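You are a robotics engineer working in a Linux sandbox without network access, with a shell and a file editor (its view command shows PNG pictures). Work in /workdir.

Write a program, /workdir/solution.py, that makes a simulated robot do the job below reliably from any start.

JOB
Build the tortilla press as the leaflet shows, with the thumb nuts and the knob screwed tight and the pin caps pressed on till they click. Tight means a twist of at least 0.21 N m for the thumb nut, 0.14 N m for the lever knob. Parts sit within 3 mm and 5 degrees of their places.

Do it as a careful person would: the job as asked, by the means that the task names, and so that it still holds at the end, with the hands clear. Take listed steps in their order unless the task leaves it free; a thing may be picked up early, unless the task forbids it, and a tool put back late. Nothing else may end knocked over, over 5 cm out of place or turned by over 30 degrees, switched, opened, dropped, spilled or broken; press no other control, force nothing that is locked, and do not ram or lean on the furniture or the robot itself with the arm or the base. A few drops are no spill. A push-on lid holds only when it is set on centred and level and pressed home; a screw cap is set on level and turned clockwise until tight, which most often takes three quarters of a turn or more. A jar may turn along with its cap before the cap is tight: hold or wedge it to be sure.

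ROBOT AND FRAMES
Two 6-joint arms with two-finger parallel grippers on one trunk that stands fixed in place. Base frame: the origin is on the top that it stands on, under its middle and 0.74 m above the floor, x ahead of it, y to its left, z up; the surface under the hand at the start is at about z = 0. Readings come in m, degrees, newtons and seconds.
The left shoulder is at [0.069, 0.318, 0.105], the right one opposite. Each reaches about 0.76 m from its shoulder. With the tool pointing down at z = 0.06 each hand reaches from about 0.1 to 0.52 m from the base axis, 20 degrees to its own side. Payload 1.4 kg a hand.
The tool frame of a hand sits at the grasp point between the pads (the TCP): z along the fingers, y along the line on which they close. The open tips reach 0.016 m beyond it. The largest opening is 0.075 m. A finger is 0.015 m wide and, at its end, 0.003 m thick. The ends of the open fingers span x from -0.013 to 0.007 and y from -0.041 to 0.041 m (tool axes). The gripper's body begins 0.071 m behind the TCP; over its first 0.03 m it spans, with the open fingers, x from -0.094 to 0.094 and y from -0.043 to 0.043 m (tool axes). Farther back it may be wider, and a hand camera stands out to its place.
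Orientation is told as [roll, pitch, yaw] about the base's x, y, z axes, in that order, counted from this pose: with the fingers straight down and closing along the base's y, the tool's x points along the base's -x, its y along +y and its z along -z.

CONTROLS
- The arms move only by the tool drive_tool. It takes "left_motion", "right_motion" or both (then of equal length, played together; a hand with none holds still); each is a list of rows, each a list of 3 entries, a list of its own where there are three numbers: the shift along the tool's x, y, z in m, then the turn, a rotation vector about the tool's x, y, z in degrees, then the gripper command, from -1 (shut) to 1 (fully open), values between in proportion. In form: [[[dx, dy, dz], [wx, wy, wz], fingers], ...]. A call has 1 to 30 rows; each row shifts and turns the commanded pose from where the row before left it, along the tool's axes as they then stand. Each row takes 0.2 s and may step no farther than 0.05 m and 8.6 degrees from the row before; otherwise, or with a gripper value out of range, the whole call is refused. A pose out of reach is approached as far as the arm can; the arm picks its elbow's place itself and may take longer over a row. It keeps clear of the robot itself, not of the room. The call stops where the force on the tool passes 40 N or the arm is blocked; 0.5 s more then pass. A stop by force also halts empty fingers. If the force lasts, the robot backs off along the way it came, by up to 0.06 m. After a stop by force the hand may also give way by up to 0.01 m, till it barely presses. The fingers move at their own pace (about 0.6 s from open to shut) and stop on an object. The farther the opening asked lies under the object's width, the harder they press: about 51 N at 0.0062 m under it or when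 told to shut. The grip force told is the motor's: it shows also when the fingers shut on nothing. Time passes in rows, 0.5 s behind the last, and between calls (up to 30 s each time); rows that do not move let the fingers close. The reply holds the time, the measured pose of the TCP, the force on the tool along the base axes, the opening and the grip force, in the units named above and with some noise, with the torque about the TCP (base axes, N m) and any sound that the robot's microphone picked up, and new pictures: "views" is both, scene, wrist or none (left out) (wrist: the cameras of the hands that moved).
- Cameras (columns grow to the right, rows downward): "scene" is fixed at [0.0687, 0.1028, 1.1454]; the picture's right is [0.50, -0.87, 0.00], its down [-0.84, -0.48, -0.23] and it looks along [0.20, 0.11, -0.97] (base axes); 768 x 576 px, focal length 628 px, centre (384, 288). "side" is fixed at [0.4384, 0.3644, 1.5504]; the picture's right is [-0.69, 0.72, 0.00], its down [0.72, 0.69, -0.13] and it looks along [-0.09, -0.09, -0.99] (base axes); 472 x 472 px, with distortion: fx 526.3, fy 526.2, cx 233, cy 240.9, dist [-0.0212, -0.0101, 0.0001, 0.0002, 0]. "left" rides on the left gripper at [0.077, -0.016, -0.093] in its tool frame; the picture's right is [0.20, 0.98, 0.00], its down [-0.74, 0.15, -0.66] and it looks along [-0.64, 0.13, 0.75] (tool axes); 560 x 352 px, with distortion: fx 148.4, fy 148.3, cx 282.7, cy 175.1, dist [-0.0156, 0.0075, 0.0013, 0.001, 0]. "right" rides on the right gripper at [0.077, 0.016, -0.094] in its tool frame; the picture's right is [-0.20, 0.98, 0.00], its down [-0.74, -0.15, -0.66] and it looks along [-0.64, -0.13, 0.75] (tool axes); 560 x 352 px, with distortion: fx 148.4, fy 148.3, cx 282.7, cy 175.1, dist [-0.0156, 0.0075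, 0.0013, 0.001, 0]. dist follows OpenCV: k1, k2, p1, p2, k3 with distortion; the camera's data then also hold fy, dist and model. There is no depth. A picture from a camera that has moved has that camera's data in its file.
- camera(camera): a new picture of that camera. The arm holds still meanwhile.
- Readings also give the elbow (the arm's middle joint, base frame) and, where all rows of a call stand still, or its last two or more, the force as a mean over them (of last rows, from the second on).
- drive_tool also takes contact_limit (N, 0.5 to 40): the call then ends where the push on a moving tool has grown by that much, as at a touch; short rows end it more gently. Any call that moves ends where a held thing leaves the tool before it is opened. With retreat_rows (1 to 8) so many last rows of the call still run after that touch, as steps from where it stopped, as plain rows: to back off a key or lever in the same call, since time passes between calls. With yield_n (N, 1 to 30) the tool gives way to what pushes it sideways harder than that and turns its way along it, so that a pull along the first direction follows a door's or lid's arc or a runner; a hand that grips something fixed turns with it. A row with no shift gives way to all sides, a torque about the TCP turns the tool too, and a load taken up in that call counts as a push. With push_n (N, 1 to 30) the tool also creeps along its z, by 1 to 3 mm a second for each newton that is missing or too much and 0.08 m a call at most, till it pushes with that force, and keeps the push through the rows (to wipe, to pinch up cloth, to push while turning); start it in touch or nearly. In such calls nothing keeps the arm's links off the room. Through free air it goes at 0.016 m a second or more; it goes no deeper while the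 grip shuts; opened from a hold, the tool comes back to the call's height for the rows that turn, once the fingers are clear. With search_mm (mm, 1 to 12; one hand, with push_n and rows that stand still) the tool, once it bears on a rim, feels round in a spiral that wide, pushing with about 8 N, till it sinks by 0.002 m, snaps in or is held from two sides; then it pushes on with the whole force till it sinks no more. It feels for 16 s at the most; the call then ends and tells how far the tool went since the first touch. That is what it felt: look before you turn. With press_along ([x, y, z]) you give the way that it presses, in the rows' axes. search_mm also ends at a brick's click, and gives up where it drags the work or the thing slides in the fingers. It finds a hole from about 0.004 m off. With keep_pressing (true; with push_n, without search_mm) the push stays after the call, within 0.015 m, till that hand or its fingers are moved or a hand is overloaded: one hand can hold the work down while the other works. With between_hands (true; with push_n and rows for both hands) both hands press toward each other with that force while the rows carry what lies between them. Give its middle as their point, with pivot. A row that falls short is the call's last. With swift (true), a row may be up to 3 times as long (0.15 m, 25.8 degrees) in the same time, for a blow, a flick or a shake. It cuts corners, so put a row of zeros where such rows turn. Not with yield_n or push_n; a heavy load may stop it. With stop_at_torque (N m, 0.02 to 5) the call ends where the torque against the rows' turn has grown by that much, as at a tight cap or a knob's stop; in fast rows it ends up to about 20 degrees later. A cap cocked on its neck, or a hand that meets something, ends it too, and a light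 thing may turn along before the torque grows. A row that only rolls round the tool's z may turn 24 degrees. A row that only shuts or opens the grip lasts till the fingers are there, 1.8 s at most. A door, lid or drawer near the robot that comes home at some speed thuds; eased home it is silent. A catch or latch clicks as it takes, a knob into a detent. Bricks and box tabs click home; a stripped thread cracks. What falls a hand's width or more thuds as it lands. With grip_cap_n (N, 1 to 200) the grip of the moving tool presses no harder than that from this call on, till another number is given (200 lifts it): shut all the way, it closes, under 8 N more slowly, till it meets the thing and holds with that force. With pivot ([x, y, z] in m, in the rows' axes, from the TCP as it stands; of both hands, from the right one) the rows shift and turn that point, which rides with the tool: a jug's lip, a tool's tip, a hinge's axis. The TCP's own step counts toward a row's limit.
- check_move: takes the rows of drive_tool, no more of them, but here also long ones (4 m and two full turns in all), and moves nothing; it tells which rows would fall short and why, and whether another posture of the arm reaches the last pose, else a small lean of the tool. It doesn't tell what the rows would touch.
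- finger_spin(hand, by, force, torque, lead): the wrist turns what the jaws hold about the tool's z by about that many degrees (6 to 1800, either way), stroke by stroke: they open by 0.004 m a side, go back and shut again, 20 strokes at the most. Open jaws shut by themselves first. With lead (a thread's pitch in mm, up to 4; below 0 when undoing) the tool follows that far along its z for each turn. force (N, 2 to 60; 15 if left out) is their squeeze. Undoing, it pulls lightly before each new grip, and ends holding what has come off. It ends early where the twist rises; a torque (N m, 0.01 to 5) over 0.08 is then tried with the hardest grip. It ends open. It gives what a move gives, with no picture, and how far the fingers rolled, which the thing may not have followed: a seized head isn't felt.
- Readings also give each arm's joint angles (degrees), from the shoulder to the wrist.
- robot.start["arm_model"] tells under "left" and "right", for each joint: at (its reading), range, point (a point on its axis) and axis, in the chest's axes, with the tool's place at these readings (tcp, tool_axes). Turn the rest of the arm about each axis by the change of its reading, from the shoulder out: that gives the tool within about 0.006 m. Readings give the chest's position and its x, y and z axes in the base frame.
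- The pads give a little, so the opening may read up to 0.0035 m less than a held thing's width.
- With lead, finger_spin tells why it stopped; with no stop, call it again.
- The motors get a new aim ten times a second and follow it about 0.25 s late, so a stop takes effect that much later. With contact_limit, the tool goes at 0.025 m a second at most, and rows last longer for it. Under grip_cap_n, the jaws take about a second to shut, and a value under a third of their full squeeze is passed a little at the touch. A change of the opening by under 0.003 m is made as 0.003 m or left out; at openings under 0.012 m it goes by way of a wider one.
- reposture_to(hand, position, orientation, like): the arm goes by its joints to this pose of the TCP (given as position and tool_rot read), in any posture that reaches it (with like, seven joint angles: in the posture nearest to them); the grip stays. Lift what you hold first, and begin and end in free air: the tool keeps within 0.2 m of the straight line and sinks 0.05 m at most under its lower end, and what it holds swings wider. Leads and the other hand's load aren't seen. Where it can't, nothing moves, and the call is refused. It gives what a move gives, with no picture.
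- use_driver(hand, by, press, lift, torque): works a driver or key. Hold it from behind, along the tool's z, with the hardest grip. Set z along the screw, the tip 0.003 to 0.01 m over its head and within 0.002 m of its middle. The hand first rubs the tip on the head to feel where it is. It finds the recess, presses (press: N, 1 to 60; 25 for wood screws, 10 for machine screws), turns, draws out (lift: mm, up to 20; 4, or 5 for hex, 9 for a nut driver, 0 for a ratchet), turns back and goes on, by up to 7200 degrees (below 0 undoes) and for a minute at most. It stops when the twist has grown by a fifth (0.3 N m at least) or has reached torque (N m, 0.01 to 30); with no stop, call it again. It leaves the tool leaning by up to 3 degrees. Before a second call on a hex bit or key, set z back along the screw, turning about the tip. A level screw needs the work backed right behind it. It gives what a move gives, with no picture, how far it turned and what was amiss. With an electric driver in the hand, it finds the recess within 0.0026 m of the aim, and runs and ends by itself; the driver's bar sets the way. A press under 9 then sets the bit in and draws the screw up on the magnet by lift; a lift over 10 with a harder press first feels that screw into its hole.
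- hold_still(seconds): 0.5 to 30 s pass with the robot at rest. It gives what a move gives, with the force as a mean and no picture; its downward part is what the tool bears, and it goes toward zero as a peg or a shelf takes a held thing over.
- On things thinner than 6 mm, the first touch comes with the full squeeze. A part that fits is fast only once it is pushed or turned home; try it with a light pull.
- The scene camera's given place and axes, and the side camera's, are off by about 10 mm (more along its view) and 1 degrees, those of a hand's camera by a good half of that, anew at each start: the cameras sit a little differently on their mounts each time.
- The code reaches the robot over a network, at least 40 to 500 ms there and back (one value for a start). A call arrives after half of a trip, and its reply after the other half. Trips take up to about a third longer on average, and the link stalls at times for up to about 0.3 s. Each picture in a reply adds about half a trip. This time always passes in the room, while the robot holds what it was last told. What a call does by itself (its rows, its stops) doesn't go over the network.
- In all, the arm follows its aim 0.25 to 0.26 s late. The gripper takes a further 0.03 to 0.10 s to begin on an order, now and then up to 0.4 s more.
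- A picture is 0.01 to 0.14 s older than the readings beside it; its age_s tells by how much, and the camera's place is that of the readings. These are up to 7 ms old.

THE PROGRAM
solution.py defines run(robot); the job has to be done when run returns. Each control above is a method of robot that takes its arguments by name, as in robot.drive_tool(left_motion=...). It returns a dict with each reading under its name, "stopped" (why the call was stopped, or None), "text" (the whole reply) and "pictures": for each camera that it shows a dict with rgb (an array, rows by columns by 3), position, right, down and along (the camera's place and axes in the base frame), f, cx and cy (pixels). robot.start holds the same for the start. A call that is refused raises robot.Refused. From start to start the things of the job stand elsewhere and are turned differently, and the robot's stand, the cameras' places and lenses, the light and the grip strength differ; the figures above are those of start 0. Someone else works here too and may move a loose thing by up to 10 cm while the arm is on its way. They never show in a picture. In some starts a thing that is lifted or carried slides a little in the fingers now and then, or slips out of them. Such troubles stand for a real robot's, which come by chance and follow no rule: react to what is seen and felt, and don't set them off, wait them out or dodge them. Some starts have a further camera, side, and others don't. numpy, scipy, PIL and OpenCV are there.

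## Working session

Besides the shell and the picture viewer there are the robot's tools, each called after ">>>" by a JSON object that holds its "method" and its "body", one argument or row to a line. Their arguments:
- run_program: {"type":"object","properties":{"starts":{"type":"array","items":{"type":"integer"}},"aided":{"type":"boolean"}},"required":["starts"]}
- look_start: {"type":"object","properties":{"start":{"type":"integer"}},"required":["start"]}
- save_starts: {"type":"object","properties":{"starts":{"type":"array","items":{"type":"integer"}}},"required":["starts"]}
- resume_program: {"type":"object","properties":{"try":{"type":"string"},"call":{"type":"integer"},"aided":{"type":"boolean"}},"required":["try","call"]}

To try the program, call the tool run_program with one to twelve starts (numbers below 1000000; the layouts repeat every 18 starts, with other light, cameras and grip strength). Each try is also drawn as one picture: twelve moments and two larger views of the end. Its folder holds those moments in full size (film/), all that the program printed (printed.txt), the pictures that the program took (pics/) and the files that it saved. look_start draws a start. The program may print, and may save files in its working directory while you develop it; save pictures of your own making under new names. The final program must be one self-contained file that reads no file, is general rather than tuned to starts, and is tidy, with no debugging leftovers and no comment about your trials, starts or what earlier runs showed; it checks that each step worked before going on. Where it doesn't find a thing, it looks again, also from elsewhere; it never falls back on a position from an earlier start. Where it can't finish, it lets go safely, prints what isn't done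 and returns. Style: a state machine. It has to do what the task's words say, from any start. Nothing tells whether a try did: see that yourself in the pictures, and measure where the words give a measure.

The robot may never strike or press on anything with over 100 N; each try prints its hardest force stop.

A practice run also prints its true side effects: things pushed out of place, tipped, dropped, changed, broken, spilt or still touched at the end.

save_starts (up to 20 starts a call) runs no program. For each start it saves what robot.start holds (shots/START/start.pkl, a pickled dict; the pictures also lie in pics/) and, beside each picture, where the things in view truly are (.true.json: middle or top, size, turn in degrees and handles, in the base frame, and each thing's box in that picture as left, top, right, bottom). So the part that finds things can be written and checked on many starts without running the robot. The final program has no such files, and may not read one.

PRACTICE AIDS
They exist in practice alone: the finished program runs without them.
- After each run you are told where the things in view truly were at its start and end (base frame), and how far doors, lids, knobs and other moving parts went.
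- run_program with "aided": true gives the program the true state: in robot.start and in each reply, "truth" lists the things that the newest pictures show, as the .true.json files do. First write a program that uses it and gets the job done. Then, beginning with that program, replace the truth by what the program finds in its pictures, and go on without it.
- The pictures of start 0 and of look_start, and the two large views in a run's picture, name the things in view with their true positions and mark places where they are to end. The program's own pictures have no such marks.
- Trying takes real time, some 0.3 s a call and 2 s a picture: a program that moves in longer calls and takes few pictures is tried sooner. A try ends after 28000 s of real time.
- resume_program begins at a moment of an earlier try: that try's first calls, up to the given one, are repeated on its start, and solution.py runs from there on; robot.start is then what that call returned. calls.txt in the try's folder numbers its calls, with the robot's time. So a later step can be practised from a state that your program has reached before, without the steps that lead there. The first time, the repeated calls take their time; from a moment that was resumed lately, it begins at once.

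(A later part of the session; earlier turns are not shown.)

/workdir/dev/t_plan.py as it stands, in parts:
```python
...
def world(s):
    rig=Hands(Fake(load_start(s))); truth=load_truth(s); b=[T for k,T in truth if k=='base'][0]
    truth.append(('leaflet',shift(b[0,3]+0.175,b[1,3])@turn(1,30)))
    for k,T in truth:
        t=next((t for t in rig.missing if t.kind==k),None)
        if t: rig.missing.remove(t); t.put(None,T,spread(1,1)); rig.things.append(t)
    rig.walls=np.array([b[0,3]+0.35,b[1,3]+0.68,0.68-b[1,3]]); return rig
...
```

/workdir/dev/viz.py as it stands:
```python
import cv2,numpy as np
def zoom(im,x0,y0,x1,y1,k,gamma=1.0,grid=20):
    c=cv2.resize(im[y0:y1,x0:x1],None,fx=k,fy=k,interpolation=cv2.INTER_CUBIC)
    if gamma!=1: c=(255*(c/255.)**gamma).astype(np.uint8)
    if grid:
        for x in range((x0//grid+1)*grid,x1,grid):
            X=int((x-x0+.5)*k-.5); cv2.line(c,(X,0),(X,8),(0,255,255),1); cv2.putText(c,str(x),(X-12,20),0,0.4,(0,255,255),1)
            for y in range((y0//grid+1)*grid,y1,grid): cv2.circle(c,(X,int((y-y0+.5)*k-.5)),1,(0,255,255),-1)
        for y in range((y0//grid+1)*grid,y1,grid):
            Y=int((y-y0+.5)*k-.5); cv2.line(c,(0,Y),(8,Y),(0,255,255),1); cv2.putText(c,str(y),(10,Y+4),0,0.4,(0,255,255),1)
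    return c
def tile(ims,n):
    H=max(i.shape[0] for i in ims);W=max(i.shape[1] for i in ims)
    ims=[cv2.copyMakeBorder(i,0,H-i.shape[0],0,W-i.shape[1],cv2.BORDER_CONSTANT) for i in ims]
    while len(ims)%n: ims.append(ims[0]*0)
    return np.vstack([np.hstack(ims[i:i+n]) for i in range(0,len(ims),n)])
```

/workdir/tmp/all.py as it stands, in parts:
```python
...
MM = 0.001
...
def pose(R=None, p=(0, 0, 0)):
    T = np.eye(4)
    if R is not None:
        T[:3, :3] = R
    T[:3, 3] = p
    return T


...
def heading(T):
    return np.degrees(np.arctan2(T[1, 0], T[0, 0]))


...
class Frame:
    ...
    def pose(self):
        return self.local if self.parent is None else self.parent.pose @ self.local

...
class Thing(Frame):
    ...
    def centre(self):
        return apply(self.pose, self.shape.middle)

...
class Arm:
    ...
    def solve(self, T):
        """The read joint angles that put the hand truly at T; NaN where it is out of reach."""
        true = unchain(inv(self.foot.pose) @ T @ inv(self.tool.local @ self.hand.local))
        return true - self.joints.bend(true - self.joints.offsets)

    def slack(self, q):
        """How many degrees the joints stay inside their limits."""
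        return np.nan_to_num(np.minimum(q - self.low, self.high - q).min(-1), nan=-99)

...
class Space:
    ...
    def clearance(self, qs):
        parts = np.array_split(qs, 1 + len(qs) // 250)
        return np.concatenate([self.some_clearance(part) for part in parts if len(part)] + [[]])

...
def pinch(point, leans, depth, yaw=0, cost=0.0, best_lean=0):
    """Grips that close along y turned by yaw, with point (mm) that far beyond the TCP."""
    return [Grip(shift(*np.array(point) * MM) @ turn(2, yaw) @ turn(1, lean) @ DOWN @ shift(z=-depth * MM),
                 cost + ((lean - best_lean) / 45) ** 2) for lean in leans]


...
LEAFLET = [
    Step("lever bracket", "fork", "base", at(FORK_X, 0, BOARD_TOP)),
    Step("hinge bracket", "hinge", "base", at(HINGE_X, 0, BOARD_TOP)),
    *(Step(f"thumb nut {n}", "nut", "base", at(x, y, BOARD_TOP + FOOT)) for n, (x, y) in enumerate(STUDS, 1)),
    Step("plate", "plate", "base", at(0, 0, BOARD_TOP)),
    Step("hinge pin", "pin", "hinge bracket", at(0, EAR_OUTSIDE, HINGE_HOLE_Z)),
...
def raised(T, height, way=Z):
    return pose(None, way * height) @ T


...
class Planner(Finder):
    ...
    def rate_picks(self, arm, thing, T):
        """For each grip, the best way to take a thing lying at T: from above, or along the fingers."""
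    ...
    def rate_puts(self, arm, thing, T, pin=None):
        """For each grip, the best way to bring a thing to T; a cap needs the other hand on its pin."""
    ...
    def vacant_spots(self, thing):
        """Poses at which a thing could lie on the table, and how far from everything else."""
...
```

```bash
cd /workdir; cat dev/t_plan.py dev/hook.py dev/x15.py dev/truth.py; cat dev/show.sh; sed -n '/^# The parts/,$p' src/s02_shapes.py | head -5; grep -n "^[A-Z_, ]* = " src/s02_shapes.py src/s01_math.py
```

```text
from t_s2 import *
def world(s):
    rig=Hands(Fake(load_start(s))); truth=load_truth(s); b=[T for k,T in truth if k=='base'][0]
    truth.append(('leaflet',shift(b[0,3]+0.175,b[1,3])@turn(1,30)))
    for k,T in truth:
        t=next((t for t in rig.missing if t.kind==k),None)
        if t: rig.missing.remove(t); t.put(None,T,spread(1,1)); rig.things.append(t)
    rig.walls=np.array([b[0,3]+0.35,b[1,3]+0.68,0.68-b[1,3]]); return rig
def lean(T): return np.degrees(np.arccos(-T[2,2]))
if __name__=='__main__':
  for s in map(int,sys.argv[1:]):
    rig=world(s); fitted={'base':next(t for t in rig.things if t.kind=='base')}; out=[]; t0=time.time()
    for st in LEAFLET:
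        T=fitted[st.anchor].pose@st.seat; loose=[t for t in rig.things if t.kind==st.kind and t not in fitted.values()]
        pin=fitted[st.name[:-3]+'pin'] if st.kind=='cap' else None; o=st.kind+':'
        try:
            for n in range(3):
                m=rig.plan_move(loose,T,pin); m.thing.local=m.place; o+=f"{'~' if m.is_relay else ''}{m.arm.name[0].upper()}{m.cost:.1f}"+('/' if m.way[2]<0.999 else '')
                if not m.is_relay: break
            th=m.thing
        except Trouble: o+='FAIL'; th=loose[0]; th.local=T
        fitted[st.name]=th
        if st.kind in SCREWED:
            try: p=rig.plan_strokes(th,T); o+=f"({p.arm.name[0]}{p.sweep}@{lean(p.grip):.0f})"
            except Trouble: o+='(NOTURN)'
        out.append(o)
    print(s,f'{time.time()-t0:.0f}s',*out,flush=True)

# ======================= development hook =======================
import os,sys,pickle,time,glob
np.set_printoptions(precision=2,suppress=True,linewidth=200)
_LOG=open('log.txt','w') if 'runs' in os.getcwd() else sys.stdout
DEV=dict(calls=0,pic=0,last=None,im=None,t=0)
def L(*a):
    print(f"[{DEV['calls']} {DEV['t']:.0f}s]",*a,file=_LOG); _LOG.flush()
def mmdeg(T): d=untwist(T); return np.r_[d[:3]/MM,d[3:]/DEG]
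_call=Rig.call
def call(self,control,**kw):
    DEV['calls']+=1
    r=_call(self,control,**kw); DEV['t']=r['t']
    if control!='camera':
        s=control
        for a in self.arms:
            if a.name+'_motion' in kw or kw.get('hand')==a.name:
                s+=f" {a.name[0]} n={len(kw.get(a.name+'_motion',[]))} p={a.hand.pose[:3,3]/MM} lag={(a.as_read(a.q)[:3,3]-a.as_read(a.aim-(a.command(a.q)-a.q))[:3,3])/MM} dq={a.q-a.aim} F={r[a.name+'_wrist_force']} M={r[a.name+'_wrist_torque']} w={a.width/MM:.1f}/{r[a.name+'_finger_force']}"
                with open('joints.txt','a') as f: print(a.name,len(kw.get(a.name+'_motion',[])),-sum(f[2][2] for f in a.joints.load)/9.81,int(a.aim_known),*a.q,*a.aim,*r[a.name+'_wrist_force'],*r[a.name+'_wrist_torque'],file=f)
        extra=[l for l in r['text'].split('\n') if not l.startswith(('left_','right_','left joints allow','right joints allow','t:','chest','stops so far'))]
        L(s,{k:v for k,v in kw.items() if 'motion' not in k and control!='reposture_to'} or '',r['stopped'] or '',' | '.join(extra)[:300])
    return r
Rig.call=call
_picture=Rig.picture
def picture(self,camera):
    DEV['calls']+=1; r=self.robot.camera(camera=camera); p=Picture(r['pictures'][camera])
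    with open(f"view{DEV['calls']:04d}.pkl",'wb') as f: pickle.dump(dict(camera=camera,data={k:v for k,v in r['pictures'][camera].items() if k!='rgb'},truth=r.get('truth'),arms={a.name:(a.q,a.width,a.camera.pose,a.hand.pose,a.held and self.things.index(a.held)) for a in self.arms},things=[(t.kind,t.pose,t.parent is not None) for t in self.things]),f)
    DEV['truth']=r.get('truth')
    for a in self.arms:
        if a.name==camera:
            seat=inv(a.as_read(a.q))@p.stated_pose; d=mmdeg(DEV.setdefault(camera,seat)@inv(seat))
            L('picture',camera)
    return p
Rig.picture=picture
def _flush():
    if DEV['im'] is not None: cv2.imwrite(DEV['name'],DEV['im'][...,::-1],[cv2.IMWRITE_JPEG_QUALITY,88])
_observe=Rig.observe
_fit_shape=fit_shape
def fit_shape(*a):
    f=_fit_shape(*a); DEV.setdefault('fits',[]).append(f); DEV['args']=a; return f
def observe(self,picture,viewer,thing,*a,**k):
    before=inv(viewer.pose)@thing.pose; t0=time.process_time(); DEV['fits']=[]
    fit=_observe(self,picture,viewer,thing,*a,**k); raw=fit or DEV['fits'][0]; _,shape,_,_,hidden=DEV['args']
    T=inv(viewer.pose)@thing.pose
    if DEV['last'] is not picture:
        DEV['last']=picture; DEV['im']=cv2.resize(picture.rgb,None,fx=2,fy=2,interpolation=cv2.INTER_CUBIC); DEV['name']=f"ov{DEV['calls']:04d}_{picture.size[0]}.jpg"
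    U=T if fit or not raw else before@twist(raw.offset)
    i,_=picture.outline(shape,U,hidden,gap=2)
    for u in picture.project(apply(U,shape.rounded(i,inv(U)[:3,3]))): cv2.circle(DEV['im'],(int((u[0]*2+.5)*8),int((u[1]*2+.5)*8)),5,(0,255,0) if fit else (255,0,255),-1,cv2.LINE_AA,3)
    _flush()
    P=self.belief.relation(viewer,thing)[2]
    L('   see',thing.kind,('OK' if fit is DEV['fits'][0] else 'MOVED') if fit else 'NO',' '.join(f'{r.score:.2f}/{r.size:.0f}' if r else '-' for r in DEV['fits']),'d',mmdeg(inv(before)@U).round(1),'sd',np.sqrt(np.diag(P))/np.r_[[MM]*3,[DEG]*3],f'{time.process_time()-t0:.2f}s')
    return fit
Rig.observe=observe
def _aided_things(rig,leaflet=None):
    for t in rig.robot.start['truth']:
        k,T=truth_pose(t)
        if k!='leaflet': add_thing(rig,k,T)
    if leaflet: add_thing(rig,'leaflet',shift(*leaflet[:2])@turn(2,leaflet[2])@shift(-0.0965)@turn(1,27),8)
def add_thing(rig,k,T,mm=2):
    th=Thing(rig.belief,k,T,spread(0.01,0.01)); th.blur(th.looseness((mm,mm,0.15),(0.05,0.05,mm*0.6))); rig.things.append(th); return th
def truth_report(rig,*kinds):
    for t in rig.reply.get('truth',[]):
        k,T=truth_pose(t)
        if k in kinds: L('TRUTH',{a:b for a,b in t.items() if a not in('box',)})
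class _P(pickle.Pickler):
    def persistent_id(self,o):
        if o is DEV.get('robot'): return 'robot'
        if isinstance(o,type) and globals().get(o.__name__) is o and o.__module__==__name__: return 'class:'+o.__name__
        return None
class _U(pickle.Unpickler):
    def persistent_load(self,i): return DEV['robot'] if i=='robot' else globals()[i[6:]]
def checkpoint(obj,rig,tag=''):
    rig.call('hold_still',seconds=0.5); DEV['robot']=rig.robot; keep=rig.reply; rig.reply={k:v for k,v in keep.items() if k!='pictures'}
    with open(f"cp{DEV['calls']:04d}_{DEV['t']:.2f}.pkl",'wb') as f: _P(f).dump((DEV['calls'],obj))
    rig.reply=keep; L('CHECKPOINT',tag)
def restore(robot):
    if robot.start['t']<0.5: return None
    DEV['robot']=robot; start=os.getcwd().split('_')[-1]
    files=sorted(f for f in glob.glob(f"/workdir/runs/*_{start}/cp*.pkl") if abs(float(f.split('_')[-1][:-4])-robot.start['t'])<0.011)
    DEV['calls'],obj=_U(open(files[-1],'rb')).load(); [setattr(a.joints,'load',[]) for a in obj.arms if not isinstance(a.joints.load,list)]; L('restored',files[-1]); return obj
_drive=Rig.drive
def drive(self,plans,**o):
    q0={a:(a.q.copy(),a.aim.copy()) for a in plans}
    st=_drive(self,plans,**o)
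    if st and 'torque' not in st:
        for a,p in plans.items():
            L('PLAN from',q0[a][0].round(1),'now',a.q.round(1)); [L('  row',i+1,x[0].round(1),(a.as_read(x[0])[:3,3]/MM).round(0)) for i,x in enumerate(p[:30])]
    return st
Rig.drive=drive
_forget=Finder.forget
def forget(self,t): L('FORGET',t.kind,t.centre/MM); _forget(self,t)
Finder.forget=forget
_scan=Finder.scan
def scan(self,*a,**k):
    before=list(self.missing); t0=time.process_time(); _scan(self,*a,**k)
    L('SCAN found',[(t.kind,(t.centre[:2]/MM).round().tolist()) for t in self.things if t in before],'missing',[t.kind for t in self.missing],f'{time.process_time()-t0:.1f}s')
Finder.scan=scan
def dump(rig,tag):
    L(tag,'missing',[t.kind for t in rig.missing],'walls',rig.walls)
    sys.path.insert(0,'/workdir/dev'); import json
    s=int(os.getcwd().split('start')[-1])%18; T={}
    for f in sorted(glob.glob(f'/workdir/shots/{s}/pics/*.true.json')):
        for t in json.load(open(f))['things']: T[t['name'],tuple(t['centre'])]=t
    truth=[truth_pose(t) for t in T.values()]; b=[t for t in rig.things if t.kind=='base']; tb=[t for k,t in truth if k=='base'][0]; out=[]
    G=tb@inv(b[0].pose) if b else np.eye(4)
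    for t in rig.things:
        if t.kind=='leaflet': continue
        d,i=min((norm(apply(T,t.shape.middle)-apply(G,t.centre)) if k==t.kind else 9,i) for i,(k,T) in enumerate(truth))
        per=180 if t.kind in('hinge','fork','pad','rest') else 360
        e=(heading(G@t.pose)-heading(truth[i][1])+per/2)%per-per/2 if t.kind not in('nut','knob') else 0
        if d>0.005 or abs(e)>5 or not t.seen_close or (t.kind in TWO_ENDED and t.proof<PROVEN): out.append(f"{t.kind}:{d/MM:.0f}mm/{e:.0f}/p{t.proof:.0f}/{int(t.seen_close)}")
    print(tag,DEV['calls'],'calls',f"{DEV['t']:.0f}s",'missing',[t.kind for t in rig.missing],'base off',mmdeg(inv(tb)@b[0].pose)[[0,1,5]].round(1) if b else None,*out)
def run(robot):
    rig=Hands(robot)
    for arm in rig.arms: rig.wrist_picture(arm)
    rig.tour(lambda: rig.missing); dump(rig,'tour')
    base=next(t for t in rig.things if t.kind=='base')
    for arm in rig.arms:
        base.seen_close=False; rig.inspect(base,[arm])
    for t in sorted(rig.things,key=lambda t:-t.centre[1]):
        if t.kind!='leaflet': rig.inspect(t,rig.nearest_arms(t))
    dump(rig,'inspect')
    for arm in rig.arms: rig.park(arm)
    checkpoint(rig,rig,'surveyed')
TRUTH_KINDS={'press base':('base',90),'hinge bracket':('hinge',90),'lever bracket':('fork',90),'pressing plate':('plate',90),'press lever':('lever',90),'wear pad':('pad',0),'thumb nut':('nut',0),'lever knob':('knob',0),'pin cap':('cap',29),'pivot pin':('pin',-34),'pin rest':('rest',90),'tortilla press leaflet':('leaflet',90)}
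def truth_pose(t):
    key,dy=TRUTH_KINDS[t['name']]; c=np.array(t['centre'],float); R=turn(2,t['yaw']+dy)
    if key=='leaflet': return key,shift(c[0],c[1])@R@shift(-0.078)@turn(1,30)
    p=c-R[:3,:3]@SHAPES[key].middle; p[2]={'pin':0.0112,'cap':0.0111}.get(key,0)
    return key,pose(R[:3,:3],p)
#!/bin/bash
# show.sh [run prefix] [grep -v pattern] [tail n]
d=$(ls -d /workdir/runs/${1:-0}* | tail -1); echo $d
grep -v "picture\|hold_still\|TRUTH.*'foot_top_z': \[0.0, 0.0[0-3]\|${2:-zzzz}" $d/log.txt | sed "s/'size': [^]]*], //; s/ sd \[.*//; s/ M=[^]]*]//; s/  */ /g" | cut -c1-${4:-190} | tail -${3:-50}
src/s02_shapes.py:5:SMOOTH, CREASE, LINE = 0, 1, 2
src/s02_shapes.py:6:AXES = {"z": [0, 1, 2], "y": [1, 2, 0]}
src/s02_shapes.py:52:        G = np.array(rings, float)
src/s02_shapes.py:53:        H = np.roll(G, -1, 1)
src/s02_shapes.py:84:        G = ring(disc(radius, centre, corners), level, axis)
src/s02_shapes.py:90:        R = T[:3, :3].T
src/s02_shapes.py:138:BOARD_TOP, STUD_TOP, FOOT = 26.0, 41.0, 4.0
src/s02_shapes.py:139:FORK_X, FORK_STUD_Y, FORK_HOLE_Z = -118.0, 57.0, 78.0
src/s02_shapes.py:140:HINGE_X, HINGE_STUD_Y, HINGE_HOLE_Z = 118.0, 68.0, 36.0
src/s02_shapes.py:141:EAR_INSIDE, EAR_OUTSIDE, EAR_ABOVE_HOLE = 14.9, 18.7, 13.0
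src/s02_shapes.py:142:PLATE_HOLE_X, RIB_TOP, PEGS_X, PEG_TOP = 118.0, 50.0, -10.0, 62.0
src/s02_shapes.py:143:PAD_TOP = 17.0
src/s02_shapes.py:144:LEVER_HOLE_X, LEVER_HOLE_Z, LEVER_TOP, LEVER_STUD_X, LEVER_STUD_TOP = -110.0, 11.0, 22.0, 106.5, 33.0
src/s02_shapes.py:145:SHANK, PIN_HEAD, CAP_HALF = 53.0, 17.0, 9.0
src/s02_shapes.py:146:STUDS = [(x, side * y) for x, y in ((FORK_X, FORK_STUD_Y), (HINGE_X, HINGE_STUD_Y))
src/s02_shapes.py:238:SHAPES = {
src/s02_shapes.py:252:STAND = draw_stand().done()
src/s02_shapes.py:255:FINGER_LINES = {
src/s02_shapes.py:261:FINGER_SECTIONS = ((16, 2.6, -7), (-12, 7.5, -30), (-51, 24, -64), (-72, 24.5, -80))
src/s02_shapes.py:283:FINGERS = {outward: draw_finger(outward) for outward in (-1, 1)}
src/s02_shapes.py:284:PALM = Shape(20).prism(oblong(-87, 6.5, -46, 46), -100, -73).lathe([(32, -200), (32, -100)], (-44, 0))
src/s01_math.py:21:MM = 0.001
src/s01_math.py:22:DEG = np.pi / 180
src/s01_math.py:23:X, Y, Z = np.eye(3)
src/s01_math.py:47:    T = np.eye(4)
src/s01_math.py:62:    T = np.zeros(np.shape(a) + (4, 4))
src/s01_math.py:71:    U = np.zeros_like(T)
src/s01_math.py:90:    T = np.tile(np.eye(4), (len(d), 1, 1))
src/s01_math.py:102:    A = np.zeros((6, 6))
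```

```bash
cd /workdir; cat dev/x0.py; ls runs | tail -20; ls dev
```

```text
LF={'4':(0.625,0.03,-89+90),'13':(0.645,0.064,0)}
def setup(robot):
    rig=Hands(robot); aided_things(rig,LF[os.getcwd().split('start')[-1]])
    base=next(t for t in rig.things if t.kind=='base'); rig.fitted={'base':base}
    for arm in rig.arms:
        rig.view(arm,np.array([0.3,0.3*arm.side]),0.13); rig.look(arm,others=6)
        rig.view(arm,base.centre+(0,0.12*arm.side,0),0.13,60); rig.look(arm,others=6)
        rig.view(arm,base.centre+(0,0.12*arm.side,0),0.13,-60); rig.look(arm,others=6)
        L(arm.name,'foot',mmdeg(inv(arm.mount)@arm.foot.pose),'offs',arm.joints.offsets,'cam',arm.camera.local[:3,3]/MM)
        rig.park(arm)
    return rig
def loose(rig,kind): return [t for t in rig.things if t.kind==kind and t.parent is None]
STEP={s.name:s for s in LEAFLET}
def fetch(rig,name,arms=None,park=True):
    step=STEP[name]; how=HANDLING[step.kind]; anchor=rig.fitted[step.anchor]; seat=step.seat
    c=rig.choose(loose(rig,step.kind),anchor.pose@seat,arms or rig.arms); arm=c.arm; L('CHOICE',name,arm.name,c.cost,mmdeg(c.grip),mmdeg(c.goal))
    if park: rig.park(rig.other(arm))
    rig.pick(arm,c.thing,c.grip)
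    hover=pose(None,how.way*how.travel)@seat@c.goal
    if step.kind=='plate':
        rig.travel(arm,rig.reach(arm,rig.holding_at(arm,anchor.pose@shift(0,0.07*arm.side,0.025)@hover))); rig.look(arm,c.thing,anchor)
    rig.travel(arm,rig.reach(arm,rig.holding_at(arm,anchor.pose@hover)))
    rig.fitted[name]=c.thing
    return arm,c.thing,anchor,seat@c.goal,hover
def set_down(rig,name,over=0.002,**kw):
    arm,thing,anchor,seat,hover=fetch(rig,name,**kw); base=rig.fitted['base']; how=HANDLING[thing.kind]
    rig.align(arm,anchor,hover,0.7*MM,*([base] if anchor is not base else []))
    rig.job=(arm,thing,anchor,seat); checkpoint(rig,rig,name+' hover')
    if how.way is Z: L('SHORT',rig.ease(arm,rig.holding_at(arm,anchor.pose@pose(None,-how.way*over)@seat),int(how.travel/0.002)+3)/MM-over/MM)
    else: L('SHORT',rig.shove(arm,rig.holding_at(arm,anchor.pose@seat),-anchor.pose[:3,:3]@how.way,5 if thing.kind=='pin' else 0.5)/MM)
    rig.look(arm,thing,base); L('IN PLACE',mmdeg(inv(anchor.pose@seat)@thing.pose)); truth_report(rig,thing.kind)
    return arm,thing,anchor,seat
def leave(rig,arm,thing,anchor,seat,snap=False):
    base=rig.fitted['base']; rig.let_go(arm,base); thing.blur(thing.looseness(0.7,0.5)); base.blur(base.looseness((0.3,0.3,0.01),(0.01,0.01,0.1)))
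    if snap: thing.put(base,inv(base.pose)@anchor.pose@seat@(turn(2,180) if seat[0,0]<0 else shift()),spread((0.4,0.4,0.1),(0.1,0.1,0.3)))
    rig.slide(arm,raised(arm.hand.pose,0.03)); rig.look(arm,thing,base); L('LEFT',mmdeg(inv(anchor.pose@seat)@thing.pose)); truth_report(rig,thing.kind,'base')
023_start4
024_start13
025_start13
026_start13
027_start13
028_start13
029_start1
029_start12
029_start14
029_start15
029_start2
029_start4
029_start6
029_start8
030_start18
030_start19
030_start21
030_start24
030_start28
030_start32
build.sh
cams.pkl
cams2.pkl
cams3.pkl
capcrop.py
cmp.py
crop.py
e1.py
e2.py
e2b.py
e3.py
e4.py
e4b.py
e5.py
e6.py
exp_base.py
fit.py
geo.py
hook.py
kin.py
lib.py
lib0.py
mounts.pkl
mounts0.pkl
par.json
par0.json
par1.json
par2.json
par_ba.json
par_shapes.py
parts_p.py
plan0.py
show.sh
t_ba.py
t_ba2.py
t_ba_f.py
t_c2.py
t_cam.py
t_cap.py
t_close.py
t_col.py
t_crop.py
t_feas.py
t_fing.py
t_k1.py
t_k2.py
t_kin0.py
t_l.py
t_l2.py
t_lf.py
t_lv.py
t_m.py
t_m2.py
t_map.py
t_ov.py
t_ov2.py
t_pair.py
t_plan.py
t_pm.py
t_rp.py
t_s1.py
t_s2.py
t_s3.py
t_s3b.py
t_s4.py
t_top.py
t_v.py
t_x.py
truth.py
viz.py
x0.py
x1.py
x10.py
x11.py
x12.py
x13.py
x14.py
x15.py
x2.py
x3.py
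x4.py
x5.py
x6.py
x7.py
x8.py
x9.py
```

```bash
cd /workdir/dev; export OMP_NUM_THREADS=1; cat lib.py; sed -n 1,30p t_s2.py; (python t_plan.py 0 2 4 6 8 10 12 14 16 > ../tmp/p0.txt & python t_plan.py 1 3 5 7 9 11 13 15 17 > ../tmp/p1.txt; wait); sort -n ../tmp/p0.txt ../tmp/p1.txt | sed 's/nut:[^ ]* //g'
```

```text
import os,pickle,json,sys,time,glob
os.environ['OMP_NUM_THREADS']='1'
exec(compile(''.join(open(f).read() for f in sorted(glob.glob('/workdir/src/s*.py'))),'/workdir/tmp/all.py','exec'))
open('/workdir/tmp/all.py','w').write(''.join(open(f).read() for f in sorted(glob.glob('/workdir/src/s*.py'))))
from viz import *
np.set_printoptions(precision=4,suppress=True,linewidth=170)
exec(open('/workdir/dev/truth.py').read())
def load_start(s): return pickle.load(open(f'/workdir/shots/{s}/start.pkl','rb'))
def load_truth(s):
    T={}
    for f in sorted(glob.glob(f'/workdir/shots/{s}/pics/*.true.json')):
        for t in json.load(open(f))['things']: T[t['name'],tuple(t['centre'])]=t
    return [truth_pose(t) for t in T.values()]
from lib import *
class Fake:
    def __init__(s,st): s.start=st
    def camera(s,camera): return s.cur
def report(rig,truth,tag,t0,verbose=True):
    out=[]; used=set()
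    b=[t for t in rig.things if t.kind=='base']; tb=[t for k,t in truth if k=='base'][0]
    for t in rig.things:
        if t.kind=='leaflet': out.append(f"leaflet@{((t.centre-tb[:3,3])/MM).round()[:2].astype(int).tolist()},{heading(t.pose):.0f},{np.degrees(np.arctan2(t.pose[0,2],t.pose[2,2])):.0f}"); continue
        d,i=min((norm(apply(T,t.shape.middle)-t.centre) if k==t.kind else 9,i) for i,(k,T) in enumerate(truth))
        per=180 if t.kind in('hinge','fork','pad','rest') else 360
        e=(heading(t.pose)-heading(truth[i][1])+per/2)%per-per/2 if t.kind not in('nut','knob') else 0
        if d>0.045 or i in used: out.append(f'FALSE {t.kind}@{(t.centre[:2]/MM).round()}')
        elif abs(e)>12 or (verbose and t.kind in TWO_ENDED): out.append(f"{t.kind}:{e:.0f}/p{t.proof:.0f}")
        used.add(i)
    print(tag,f'{time.time()-t0:.0f}s','missing',' '.join(t.kind for t in rig.missing),'|',*out,'walls',(rig.walls/MM).round().astype(int).tolist(),'base y',round(tb[1,3]/MM),flush=True)
def see(rig,c,r):
    rig.robot.cur=r
    if c in SIDES: a=rig.arms[c=='right']; p=rig.wrist_picture(a); v=a.camera
    else: p=rig.picture(c); v=rig.fixed_cameras[c]
    rig.scan(p,v); return p,v
def draw(rig,p,v,k=1):
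    im=cv2.resize(p.rgb[...,::-1],None,fx=k,fy=k,interpolation=cv2.INTER_CUBIC)
    for t in rig.things:
        U=inv(v.pose)@t.pose; i,_=p.outline(t.shape,U,rig.screen(v,[t]),gap=2)
        for u in p.project(apply(U,t.shape.points[i])): cv2.circle(im,(int((u[0]+.5)*k),int((u[1]+.5)*k)),0,(0,255,0),-1)
        c=apply(U,t.shape.middle); u=p.project(c)
        if p.shows(c,u): cv2.putText(im,t.kind,(int(u[0]*k)+6,int(u[1]*k)-6),0,0.4,(0,255,255),1)
    w=rig.walls; line=np.vstack([np.linspace(a,b,200) for a,b in(((0,w[1],0),(w[0],w[1],0)),((w[0],w[1],0),(w[0],-w[2],0)),((w[0],-w[2],0),(0,-w[2],0)))]); c=apply(inv(v.pose),line); u=p.project(c)
    for x in u[p.shows(c,u)]: cv2.circle(im,(int(x[0]*k),int(x[1]*k)),1,(0,0,255),-1)
0 6s fork:~R0.5L0.1 hinge:L0.2 plate:~L0.7L0.2 pin:L0.5 cap:R6.8 pad:L0.1 lever:L1.5 pin:L0.4 cap:R3.4 knob:L0.1(l132@30)
1 7s fork:R0.1 hinge:R0.1 plate:~L1.2R0.0 pin:R0.3 cap:~R6.8L5.9 pad:R2.1 lever:~R2.1/R0.5 pin:R0.2 cap:R1.4 knob:R0.1(r144@30)
2 6s fork:L0.2 hinge:~L1.1/L0.2 plate:L0.2 pin:L0.6 cap:R5.9 pad:~R0.7L0.3 lever:L0.2 pin:L0.6 cap:R2.0 knob:~R1.1L0.4(l132@30)
3 4s fork:L0.7 hinge:L0.3 plate:~L1.1L0.2 pin:L0.7 cap:R5.2 pad:L0.2 lever:R1.8 pin:L0.8 cap:R1.7 knob:L0.4(l144@30)
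4 9s fork:R0.3 hinge:L0.1 plate:L2.0 pin:L0.8 cap:L6.5 pad:R0.3 lever:~R1.3R0.8 pin:L0.2 cap:~R2.4L2.2 knob:L0.4(l108@30)
5 9s fork:R0.1 hinge:L0.2 plate:~L1.3L0.9 pin:L1.0 cap:~R4.7L4.1 pad:~R1.5/R0.2 lever:R0.7 pin:R0.8 cap:R2.9 knob:R0.7(l108@30)
6 9s fork:R0.1 hinge:R0.5 plate:FAIL pin:L2.2 cap:~R5.0L4.7 pad:R0.2 lever:~R0.8R0.4 pin:L0.5 cap:~R2.1L1.7 knob:R0.4(r108@30)
7 4s fork:L0.2 hinge:L0.2 plate:~L0.6L0.2 pin:L0.4 cap:L5.7 pad:L0.9 lever:R3.1 pin:L0.3 cap:L4.6 knob:L0.2/(l132@30)
8 6s fork:L0.2 hinge:L0.3 plate:~L3.3L0.1 pin:L0.3 cap:L5.9 pad:~R0.5L0.1 lever:~L4.1L0.6 pin:L0.3 cap:R4.7 knob:L0.1(l132@15)
9 4s fork:R0.7 hinge:L0.2 plate:L0.9 pin:L0.2 cap:L4.8 pad:L0.4 lever:R1.3 pin:L0.1 cap:~R2.3L2.0 knob:R1.0(l132@30)
10 5s fork:R0.2 hinge:R0.1 plate:FAIL pin:L1.2 cap:R3.6 pad:R0.1 lever:R0.2 pin:L0.5 cap:~R2.1L1.9 knob:R0.4(r108@30)
11 5s fork:L1.1 hinge:L0.2 plate:L0.9 pin:L0.5 cap:R5.3 pad:L0.2 lever:R1.7 pin:L0.6 cap:R1.7 knob:L0.2(l132@30)
12 6s fork:R0.3 hinge:L1.3 plate:FAIL pin:L2.1 cap:~R4.9L4.5 pad:R0.1 lever:R3.6 pin:R1.0/ cap:R2.3 knob:R0.8(r120@30)
13 7s fork:R0.3 hinge:L0.3 plate:L0.1 pin:L0.6 cap:~R4.0L3.8 pad:R0.1 lever:R0.6 pin:L0.8 cap:R1.8 knob:R0.4(l132@30)
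14 6s fork:L0.1 hinge:L0.3 plate:L0.6 pin:L0.3 cap:L5.3 pad:L0.1 lever:~R1.3/L0.2 pin:L0.3 cap:R3.2 knob:L0.1(l132@30)
15 7s fork:R0.4 hinge:~L5.1/L0.3 plate:L0.8 pin:L2.1 cap:~R3.9L3.8 pad:R0.2 lever:R0.3 pin:~L0.8L0.2 cap:~R1.8L1.7 knob:R0.4(r132@30)
16 5s fork:R0.3 hinge:R0.2 plate:FAIL pin:L2.1 cap:~R5.0L4.7 pad:R0.2 lever:R1.5 pin:R1.0/ cap:R2.4 knob:R0.4(r120@30)
17 4s fork:L0.2 hinge:L0.1 plate:~L1.3/L0.2 pin:L0.4 cap:R5.7 pad:L0.1 lever:L1.5 pin:L0.1 cap:L1.3 knob:L0.4(l132@30)
```

```bash
cd /workdir/dev; export OMP_NUM_THREADS=1; sed -i 's/            th=m.thing$/            th=m.thing; th.local=T/' t_plan.py; cat > t_pl2.py <<'E'
from t_plan import *
for s in (6,10,12,16):
    rig=world(s); print(s,[(t.kind,(t.centre[:2]/MM).round().astype(int).tolist(),round(heading(t.pose))) for t in rig.things if t.kind in('base','plate','rest','hinge','lever','fork')])
    fitted={'base':next(t for t in rig.things if t.kind=='base')}
    for st in LEAFLET[:6]:
        th=[t for t in rig.things if t.kind==st.kind and t not in fitted.values()][0]; th.local=fitted['base'].pose@st.seat; fitted[st.name]=th
    pl=next(t for t in rig.things if t.kind=='plate'); T=fitted['base'].pose@LEAFLET[6].seat
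    for a in rig.arms: print(a.name,'pick',rig.rate_picks(a,pl,pl.pose).costs.round(1),'put',rig.rate_puts(a,pl,T).costs.round(1))
    spots,room=rig.vacant_spots(pl); print(len(spots), 'y range',np.percentile(spots[:,1,3],[0,5,25,50,75,100]))
    near=spots[np.abs(spots[:,1,3])<0.2]; print('near',len(near),[( (p[:2,3]/MM).round().astype(int).tolist(),round(heading(p))) for p in near[:12]])
E
python t_pl2.py; sed -n 150,236p ../src/s02_shapes.py
```

```text
6 [('base', [365, -45], 0), ('hinge', [98, 130], -89), ('fork', [339, -306], 179), ('plate', [545, 386], 72), ('lever', [323, -529], 157), ('rest', [344, 137], -3)]
left pick [inf 0.2 0.2 0.3 inf inf inf inf inf inf inf inf 1.1 0.4 0.4 0.4] put [inf inf inf inf inf inf inf inf inf inf inf inf inf inf inf inf]
right pick [inf inf inf inf inf inf inf inf inf inf inf inf inf inf inf inf] put [inf inf inf inf 0.7 inf inf inf inf inf inf inf inf inf inf inf]
928 y range [-0.6222  0.2977  0.3512  0.4013  0.4489  0.5312]
near 0 []
10 [('base', [366, -62], 3), ('hinge', [166, 148], 80), ('fork', [301, -291], -109), ('plate', [452, 365], -1), ('lever', [513, -470], -5), ('rest', [369, 127], -8)]
left pick [inf  0.  0.  0.  0. inf inf inf inf inf inf inf inf inf inf inf] put [inf inf inf inf inf inf inf inf inf inf inf inf inf inf inf inf]
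right pick [inf inf inf inf inf inf inf inf inf inf inf inf inf inf inf inf] put [inf inf inf inf 0.4 inf inf inf inf inf inf inf inf inf inf inf]
1184 y range [-0.6289 -0.5804 -0.3634  0.3535  0.4158  0.4982]
near 0 []
12 [('base', [342, -45], -3), ('hinge', [226, 353], 143), ('fork', [438, -538], -68), ('plate', [482, 380], 72), ('lever', [275, -386], -176), ('rest', [395, 135], -18)]
left pick [inf 0.2 0.2 0.1 0.1 inf inf inf inf inf inf inf 0.7 0.4 0.4 0.4] put [inf inf inf inf inf inf inf inf inf inf inf inf inf inf inf inf]
right pick [inf inf inf inf inf inf inf inf inf inf inf inf inf inf inf inf] put [inf inf inf inf 0.1 inf inf inf inf inf inf inf inf inf inf inf]
1263 y range [-0.6232 -0.5837 -0.5144  0.3574  0.4287  0.5312]
near 1 [([242, 199], 87)]
16 [('base', [362, -66], -5), ('hinge', [194, 141], -78), ('fork', [101, -122], 156), ('plate', [543, 350], 49), ('lever', [328, -424], -142), ('rest', [361, 152], -15)]
left pick [inf 0.1 0.1 0.1 inf inf inf inf inf inf inf inf inf inf inf inf] put [inf inf inf inf inf inf inf inf inf inf inf inf inf inf inf inf]
right pick [inf inf inf inf inf inf inf inf inf inf inf inf inf inf inf inf] put [inf inf inf inf 0.2 inf inf inf inf inf inf inf inf inf inf inf]
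803 y range [-0.6437 -0.5987  0.3351  0.3827  0.423   0.4926]
near 0 []
def stud(shape, centre, bottom, top, radius=2.8):
    profile = [(radius, bottom), (radius, top - 1), (radius - 0.8, top)]
    return shape.lathe(profile, centre, sharp=95, unseen=(0,))


def draw_base():
    shape = Shape(2.5).prism(oblong(-145.1, 145.1, -95.2, 95.2, 4.5), -0.8, BOARD_TOP, fillet=3)
    shape.circle(82, (0, 0), BOARD_TOP, 1, kind=LINE, corners=96)
    for centre in STUDS:
        stud(shape, centre, BOARD_TOP, STUD_TOP)
    return shape


def draw_bracket(reach, stud_y, hole_z):
    shape = Shape().prism(oblong(-18, 18, -reach, reach, 5.2), 0.6, FOOT)
    ear = oblong(FOOT, hole_z + EAR_ABOVE_HOLE, -13.8, 13.8, (4.7, 0, 0, 4.7))
    for side in (-1, 1):
        shape.circle(3.8, (0, side * stud_y), FOOT, 1)
        shape.prism(ear, side * EAR_INSIDE, side * EAR_OUTSIDE, "y")
        shape.circle(4.8, (hole_z, 0), side * EAR_INSIDE, -side, "y")
        shape.circle(4.8, (hole_z, 0), side * EAR_OUTSIDE, side, "y")
    return shape


def draw_plate():
    shape = Shape(2).prism(oblong(-90, 90, -90, 90, 12), 0.9, 17.2, rounding=12)
    shape.prism(oblong(18, RIB_TOP, -75, 132, (4.7, 4.7, 0, 4.7)), -14.1, 14.1, "y", fillet=0.6)
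    for side in (-1, 1):
        shape.circle(4.4, (HINGE_HOLE_Z, PLATE_HOLE_X), side * 14.1, side, "y")
        stud(shape, (PEGS_X + side * 25, 0), RIB_TOP, PEG_TOP, 3.75)
    return shape


def draw_lever():
    shape = Shape().prism(oblong(0.4, LEVER_TOP + 0.2, -123.5, 123.5, 5), -14, 14, "y", fillet=0.5)
    for side in (-1, 1):
        shape.circle(4.3, (LEVER_HOLE_Z, LEVER_HOLE_X), side * 14, side, "y")
    return stud(shape, (LEVER_STUD_X, 0), LEVER_TOP, LEVER_STUD_TOP)


def draw_pad():
    shape = Shape().prism(oblong(-40, 40, -14, 14, 5), 0.7, PAD_TOP, rounding=5)
    return shape.circle(4.65, (-25, 0), PAD_TOP, 1).circle(4.65, (25, 0), PAD_TOP, 1)


def draw_nut():
    shape = Shape().lathe([(13.75, 5), (13.75, 14.6)], fillet=0.75)
    return shape.lathe([(8.5, 0.4), (8.5, 5)], unseen=(1,)).circle(3.1, (0, 0), 15.2, 1, corners=12)


def draw_knob():
    head = [(17.7, 16.3), (17.7, 28.2), (16.5, 30.6), (9.2, 33.7), (1, 34)]
    return Shape().lathe([(10.6, 0.3), (10.6, 16.3)], unseen=(1,)).lathe(head, sharp=70, fillet=0.6)


def draw_pin():
    """Its origin lies under the head; the shank points along -y."""
    shape = Shape().prism(octagon(21.8), 0, PIN_HEAD, "y", fillet=0.9, sharp=50)
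    return shape.lathe([(3.9, 0), (3.9, -45), (2.2, -SHANK)], axis="y", unseen=(0,))


def draw_cap():
    """Its mouth faces +y."""
    shape = Shape().prism(octagon(22), -CAP_HALF, CAP_HALF, "y", fillet=0.9)
    return shape.circle(5.2, (0, 0), CAP_HALF, 1, "y")


def draw_rest():
    shape = Shape().prism(oblong(-45, 45, -12, 12), 0.7, 8, unseen=(1,))
    for a, b in ((-45, -33.5), (-26.5, 26.5), (33.5, 45)):
        shape.prism(oblong(a, b, -12, 12), 8, 13, unseen=(0,))
    return shape


def draw_leaflet():
    return Shape(4).prism(oblong(0, 3, -211, 211), 0, 305)


def draw_stand():
    """The robot's fixed parts in the base frame."""
    shape = Shape(20).lathe([(52, 0), (52, 115)]).lathe([(25, 115), (25, 400)], (-8, 0))
    shape.prism(oblong(-120, 20, -60, 60), 400, 700)
    for y in (-300, 300):
        shape.prism(oblong(22, 98, y - 103, y + 103), 27, 66)
        shape.lathe([(45, 0), (45, 110)], (60, y))
    return shape
```

```bash
cd /workdir/dev; export OMP_NUM_THREADS=1; cat > t_pl3.py <<'E'
from t_plan import *
for s in (6,16):
    rig=world(s)
    fitted={'base':next(t for t in rig.things if t.kind=='base')}
    for st in LEAFLET[:6]:
        th=[t for t in rig.things if t.kind==st.kind and t not in fitted.values()][0]; th.local=fitted['base'].pose@st.seat; fitted[st.name]=th
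    pl=next(t for t in rig.things if t.kind=='plate'); T=fitted['base'].pose@LEAFLET[6].seat
    for a in rig.arms:
      sp=rig.room(a,0.035,[pl])
      for x in (7.5,30,-15):
       for yaw in (0,180):
        out=[]
        for lean in range(-60,61,6):
            G=pinch((x,0,34),[lean],3,yaw)[0].pose; qs=a.solve(np.array([raised(T@G,h) for h in (0,0.02,0.038)])); sl=a.slack(qs).min()
            if sl>-30: out.append(f"{lean}:{sl:.0f}/{sp.clearance(qs).min()/MM:.0f}")
        print(s,a.name,x,yaw,*out)
E
python t_pl3.py
```

```text
6 left 7.5 0 -60:38/-25 -54:43/-25 -48:49/-25 -42:44/-25 -36:37/-25 -30:30/-25 -24:22/-19 -18:15/-7 -12:5/5
6 left 7.5 180 -12:-16/20 -6:-12/21 0:-10/21 6:-8/21 12:-7/12 18:-6/1 24:-5/-5 30:-4/-9 36:-4/-14 42:-5/-19 48:-6/-19 54:-8/-19 60:-12/-19
6 left 30 0 -60:40/-24 -54:45/-25 -48:50/-25 -42:45/-23 -36:37/-20 -30:29/-16 -24:20/-9 -18:11/3 -12:-4/17
6 left 30 180 -6:-14/21 0:-12/21 6:-11/21 12:-9/20 18:-8/20 24:-8/17 30:-7/12 36:-8/2 42:-8/-10 48:-10/-19 54:-12/-19 60:-16/-23
6 left -15 0 -60:36/-10 -54:42/-6 -48:47/-6 -42:44/-8 -36:37/-10 -30:30/-15 -24:24/-18 -18:17/-7 -12:9/5 -6:1/15
6 left -15 180 -18:-21/20 -12:-12/20 -6:-10/21 0:-7/13 6:-6/7 12:-4/-0 18:-3/-9 24:-2/-11 30:-1/-11 36:-1/-17 42:-1/-19 48:-2/-19 54:-4/-19 60:-7/-19
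6 right 7.5 0 -60:44/-25 -54:48/-25 -48:53/-25 -42:55/-25 -36:47/-25 -30:40/-25 -24:33/-19 -18:27/-7 -12:19/5 -6:12/18 0:4/21 6:-4/21 12:-15/20
6 right 7.5 180 -24:-28/20 -18:-25/20 -12:-23/20 -6:-20/21 0:-18/21 6:-17/21 12:-15/12 18:-14/1 24:-13/-5 30:-13/-9 36:-13/-14 42:-13/-19 48:-15/-19 54:-17/-19 60:-20/-19
6 right 30 0 -60:46/-24 -54:50/-25 -48:55/-25 -42:56/-23 -36:48/-20 -30:40/-16 -24:33/-9 -18:25/3 -12:17/17 -6:9/21 0:-0/21 6:-13/21
6 right 30 180 -24:-29/20 -18:-27/20 -12:-25/20 -6:-23/21 0:-21/21 6:-19/21 12:-18/20 18:-17/20 24:-16/17 30:-16/12 36:-16/2 42:-17/-10 48:-18/-19 54:-21/-19 60:-25/-22
6 right -15 0 -60:41/-10 -54:46/-6 -48:52/-6 -42:53/-8 -36:47/-10 -30:40/-15 -24:34/-18 -18:28/-7 -12:21/5 -6:15/15 0:8/21 6:0/21 12:-8/20 18:-17/20
6 right -15 180 -30:-29/10 -24:-26/20 -18:-23/20 -12:-21/20 -6:-18/21 0:-16/13 6:-14/7 12:-12/-0 18:-11/-9 24:-10/-11 30:-9/-11 36:-9/-17 42:-9/-19 48:-10/-19 54:-12/-19 60:-16/-19
16 left 7.5 0 -60:41/-25 -54:46/-25 -48:51/-25 -42:46/-25 -36:38/-25 -30:30/-25 -24:21/-19 -18:12/-7 -12:-2/5
16 left 7.5 180 -6:-15/21 0:-13/21 6:-12/21 12:-10/12 18:-9/1 24:-9/-5 30:-9/-9 36:-9/-14 42:-10/-19 48:-11/-19 54:-14/-19 60:-17/-19
16 left 30 0 -60:43/-24 -54:47/-25 -48:52/-25 -42:46/-23 -36:37/-20 -30:28/-16 -24:18/-9 -18:5/3
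16 left 30 180 0:-15/21 6:-14/21 12:-13/20 18:-12/20 24:-11/17 30:-11/12 36:-12/2 42:-13/-10 48:-15/-19 54:-17/-19 60:-21/-23
16 left -15 0 -60:39/-10 -54:44/-6 -48:49/-6 -42:46/-8 -36:38/-10 -30:31/-15 -24:23/-18 -18:15/-7 -12:6/5 -6:-9/15
16 left -15 180 -12:-15/20 -6:-13/21 0:-11/13 6:-9/7 12:-8/-0 18:-7/-9 24:-6/-11 30:-6/-11 36:-6/-17 42:-6/-19 48:-8/-19 54:-10/-19 60:-13/-19
16 right 7.5 0 -60:41/-25 -54:46/-25 -48:51/-25 -42:53/-25 -36:46/-25 -30:40/-25 -24:33/-19 -18:27/-7 -12:21/5 -6:14/18 0:8/21 6:0/21 12:-8/20 18:-17/18
16 right 7.5 180 -30:-28/10 -24:-25/20 -18:-22/20 -12:-20/20 -6:-17/21 0:-15/21 6:-13/21 12:-12/12 18:-10/1 24:-9/-5 30:-8/-9 36:-8/-14 42:-8/-19 48:-9/-19 54:-11/-19 60:-15/-19
16 right 30 0 -60:43/-24 -54:48/-25 -48:53/-25 -42:54/-23 -36:47/-20 -30:40/-16 -24:33/-9 -18:26/3 -12:19/17 -6:12/21 0:4/21 6:-5/21 12:-16/15
16 right 30 180 -30:-30/18 -24:-27/20 -18:-24/20 -12:-22/20 -6:-20/21 0:-18/21 6:-16/21 12:-14/20 18:-13/20 24:-12/17 30:-12/12 36:-12/2 42:-12/-10 48:-14/-19 54:-16/-19 60:-20/-23
16 right -15 0 -60:38/-10 -54:44/-6 -48:49/-6 -42:51/-8 -36:45/-10 -30:39/-15 -24:33/-18 -18:28/-7 -12:22/5 -6:16/15 0:10/21 6:4/21 12:-3/20 18:-10/20 24:-18/20 30:-29/13
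16 right -15 180 -36:-29/-3 -30:-26/10 -24:-23/20 -18:-20/20 -12:-17/20 -6:-15/21 0:-12/13 6:-10/7 12:-8/-0 18:-7/-9 24:-5/-11 30:-4/-11 36:-4/-17 42:-4/-19 48:-4/-19 54:-6/-19 60:-9/-19
```

```bash
cd /workdir; sed -n 1,127p src/s01_math.py | grep -v '^$'; grep -n "Fit\b" src/s03_vision.py | head; sed -n '/^def fit_shape/,$p' src/s03_vision.py; grep -n "TRUTH" runs/016_start13/log.txt | tail -3 | cut -c1-500
```

```text
"""Builds the tortilla press with two arms.
The parts are found in the pictures by fitting edge models of them. One Kalman filter holds the
places of the parts together with the errors of the arms and cameras. A planner picks hands, grips
and paths, and a state machine goes through the leaflet's steps, checking each one.
Lengths are in m and angles in degrees, but the part drawings are in mm and twists hold radians.
"""
import copy
import itertools
from collections import namedtuple
from functools import cache, cached_property
import cv2
import numpy as np
from scipy.sparse.csgraph import dijkstra
from scipy.spatial import cKDTree
from scipy.spatial.distance import cdist
from scipy.spatial.transform import Rotation
MM = 0.001
DEG = np.pi / 180
X, Y, Z = np.eye(3)
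class Trouble(Exception):
    """A step did not go as planned."""
# ---------------------------------------------------------------------------------------------
# Poses
# ---------------------------------------------------------------------------------------------
def norm(v):
    return np.linalg.norm(v, axis=-1)
def unit(v):
    return v / np.maximum(norm(v), 1e-12)[..., None]
def grid(*axes):
    return np.stack(np.meshgrid(*axes, indexing="ij"), -1).reshape(-1, len(axes))
def pose(R=None, p=(0, 0, 0)):
    T = np.eye(4)
    if R is not None:
        T[:3, :3] = R
    T[:3, 3] = p
    return T
def shift(x=0.0, y=0.0, z=0.0):
    return pose(None, (x, y, z))
def turn(axis, degrees):
    """Poses turned about axis number 0, 1 or 2; takes one angle or an array of them."""
    a = np.radians(degrees)
    i, j = (axis + 1) % 3, (axis + 2) % 3
    T = np.zeros(np.shape(a) + (4, 4))
    T[..., axis, axis] = T[..., 3, 3] = 1
    T[..., i, i] = T[..., j, j] = np.cos(a)
    T[..., j, i] = np.sin(a)
    T[..., i, j] = -T[..., j, i]
    return T
def inv(T):
    U = np.zeros_like(T)
    U[..., :3, :3] = np.swapaxes(T[..., :3, :3], -1, -2)
    U[..., :3, 3] = -(U[..., :3, :3] @ T[..., :3, 3:])[..., 0]
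    U[..., 3, 3] = 1
    return U
def apply(T, points):
    """Moves a point or a list of points by a pose, or by each of a stack of poses."""
    points = np.asarray(points, float)
    origin = T[..., :3, 3] if points.ndim == 1 else T[..., None, :3, 3]
    return points @ np.swapaxes(T[..., :3, :3], -1, -2) + origin
def twist(d):
    """The pose of a shift and a rotation vector; takes one or a stack."""
    d = np.asarray(d, float)
    if d.ndim == 1:
        return pose(cv2.Rodrigues(d[3:])[0], d[:3])
    T = np.tile(np.eye(4), (len(d), 1, 1))
    T[:, :3, :3] = Rotation.from_rotvec(d[:, 3:]).as_matrix()
    T[:, :3, 3] = d[:, :3]
    return T
def untwist(T):
    return np.r_[T[:3, 3], Rotation.from_matrix(T[:3, :3]).as_rotvec()]
def adjoint(T):
    R, (x, y, z) = T[:3, :3], T[:3, 3]
    A = np.zeros((6, 6))
    A[:3, :3] = A[3:, 3:] = R
    A[:3, 3:] = np.array([[0, -z, y], [z, 0, -x], [-y, x, 0]]) @ R
    return A
def between(A, B, shares):
    """Poses on the straight way from A to B."""
    return A @ twist(np.outer(shares, untwist(inv(A) @ B)))
def apart(A, B):
    """The distance and the angle between two poses."""
    d = untwist(inv(A) @ B)
    return norm(d[:3]), norm(d[3:]) / DEG
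def heading(T):
    return np.degrees(np.arctan2(T[1, 0], T[0, 0]))
def spread(mm, degrees):
    """The covariance of a twist from its deviations, each one number or three."""
    return np.diag(np.r_[np.ones(3) * mm * MM, np.ones(3) * degrees * DEG] ** 2)
8:Fit = namedtuple("Fit", "offset information pull score size")
187:    return Fit(offset, information, (information + stiffness) @ offset,
def fit_shape(picture, shape, T, prior, hidden):
    """The best fit of a shape near T, or None where too little of it is in view."""
    guesses = first_guesses(picture, shape, T, prior, hidden)
    fits = [refine(picture, shape, T, prior, hidden, guess) for guess in guesses]
    return max(filter(None, fits), default=None,
               key=lambda fit: fit.score - 0.004 * fit.offset @ np.linalg.solve(prior, fit.offset))
```

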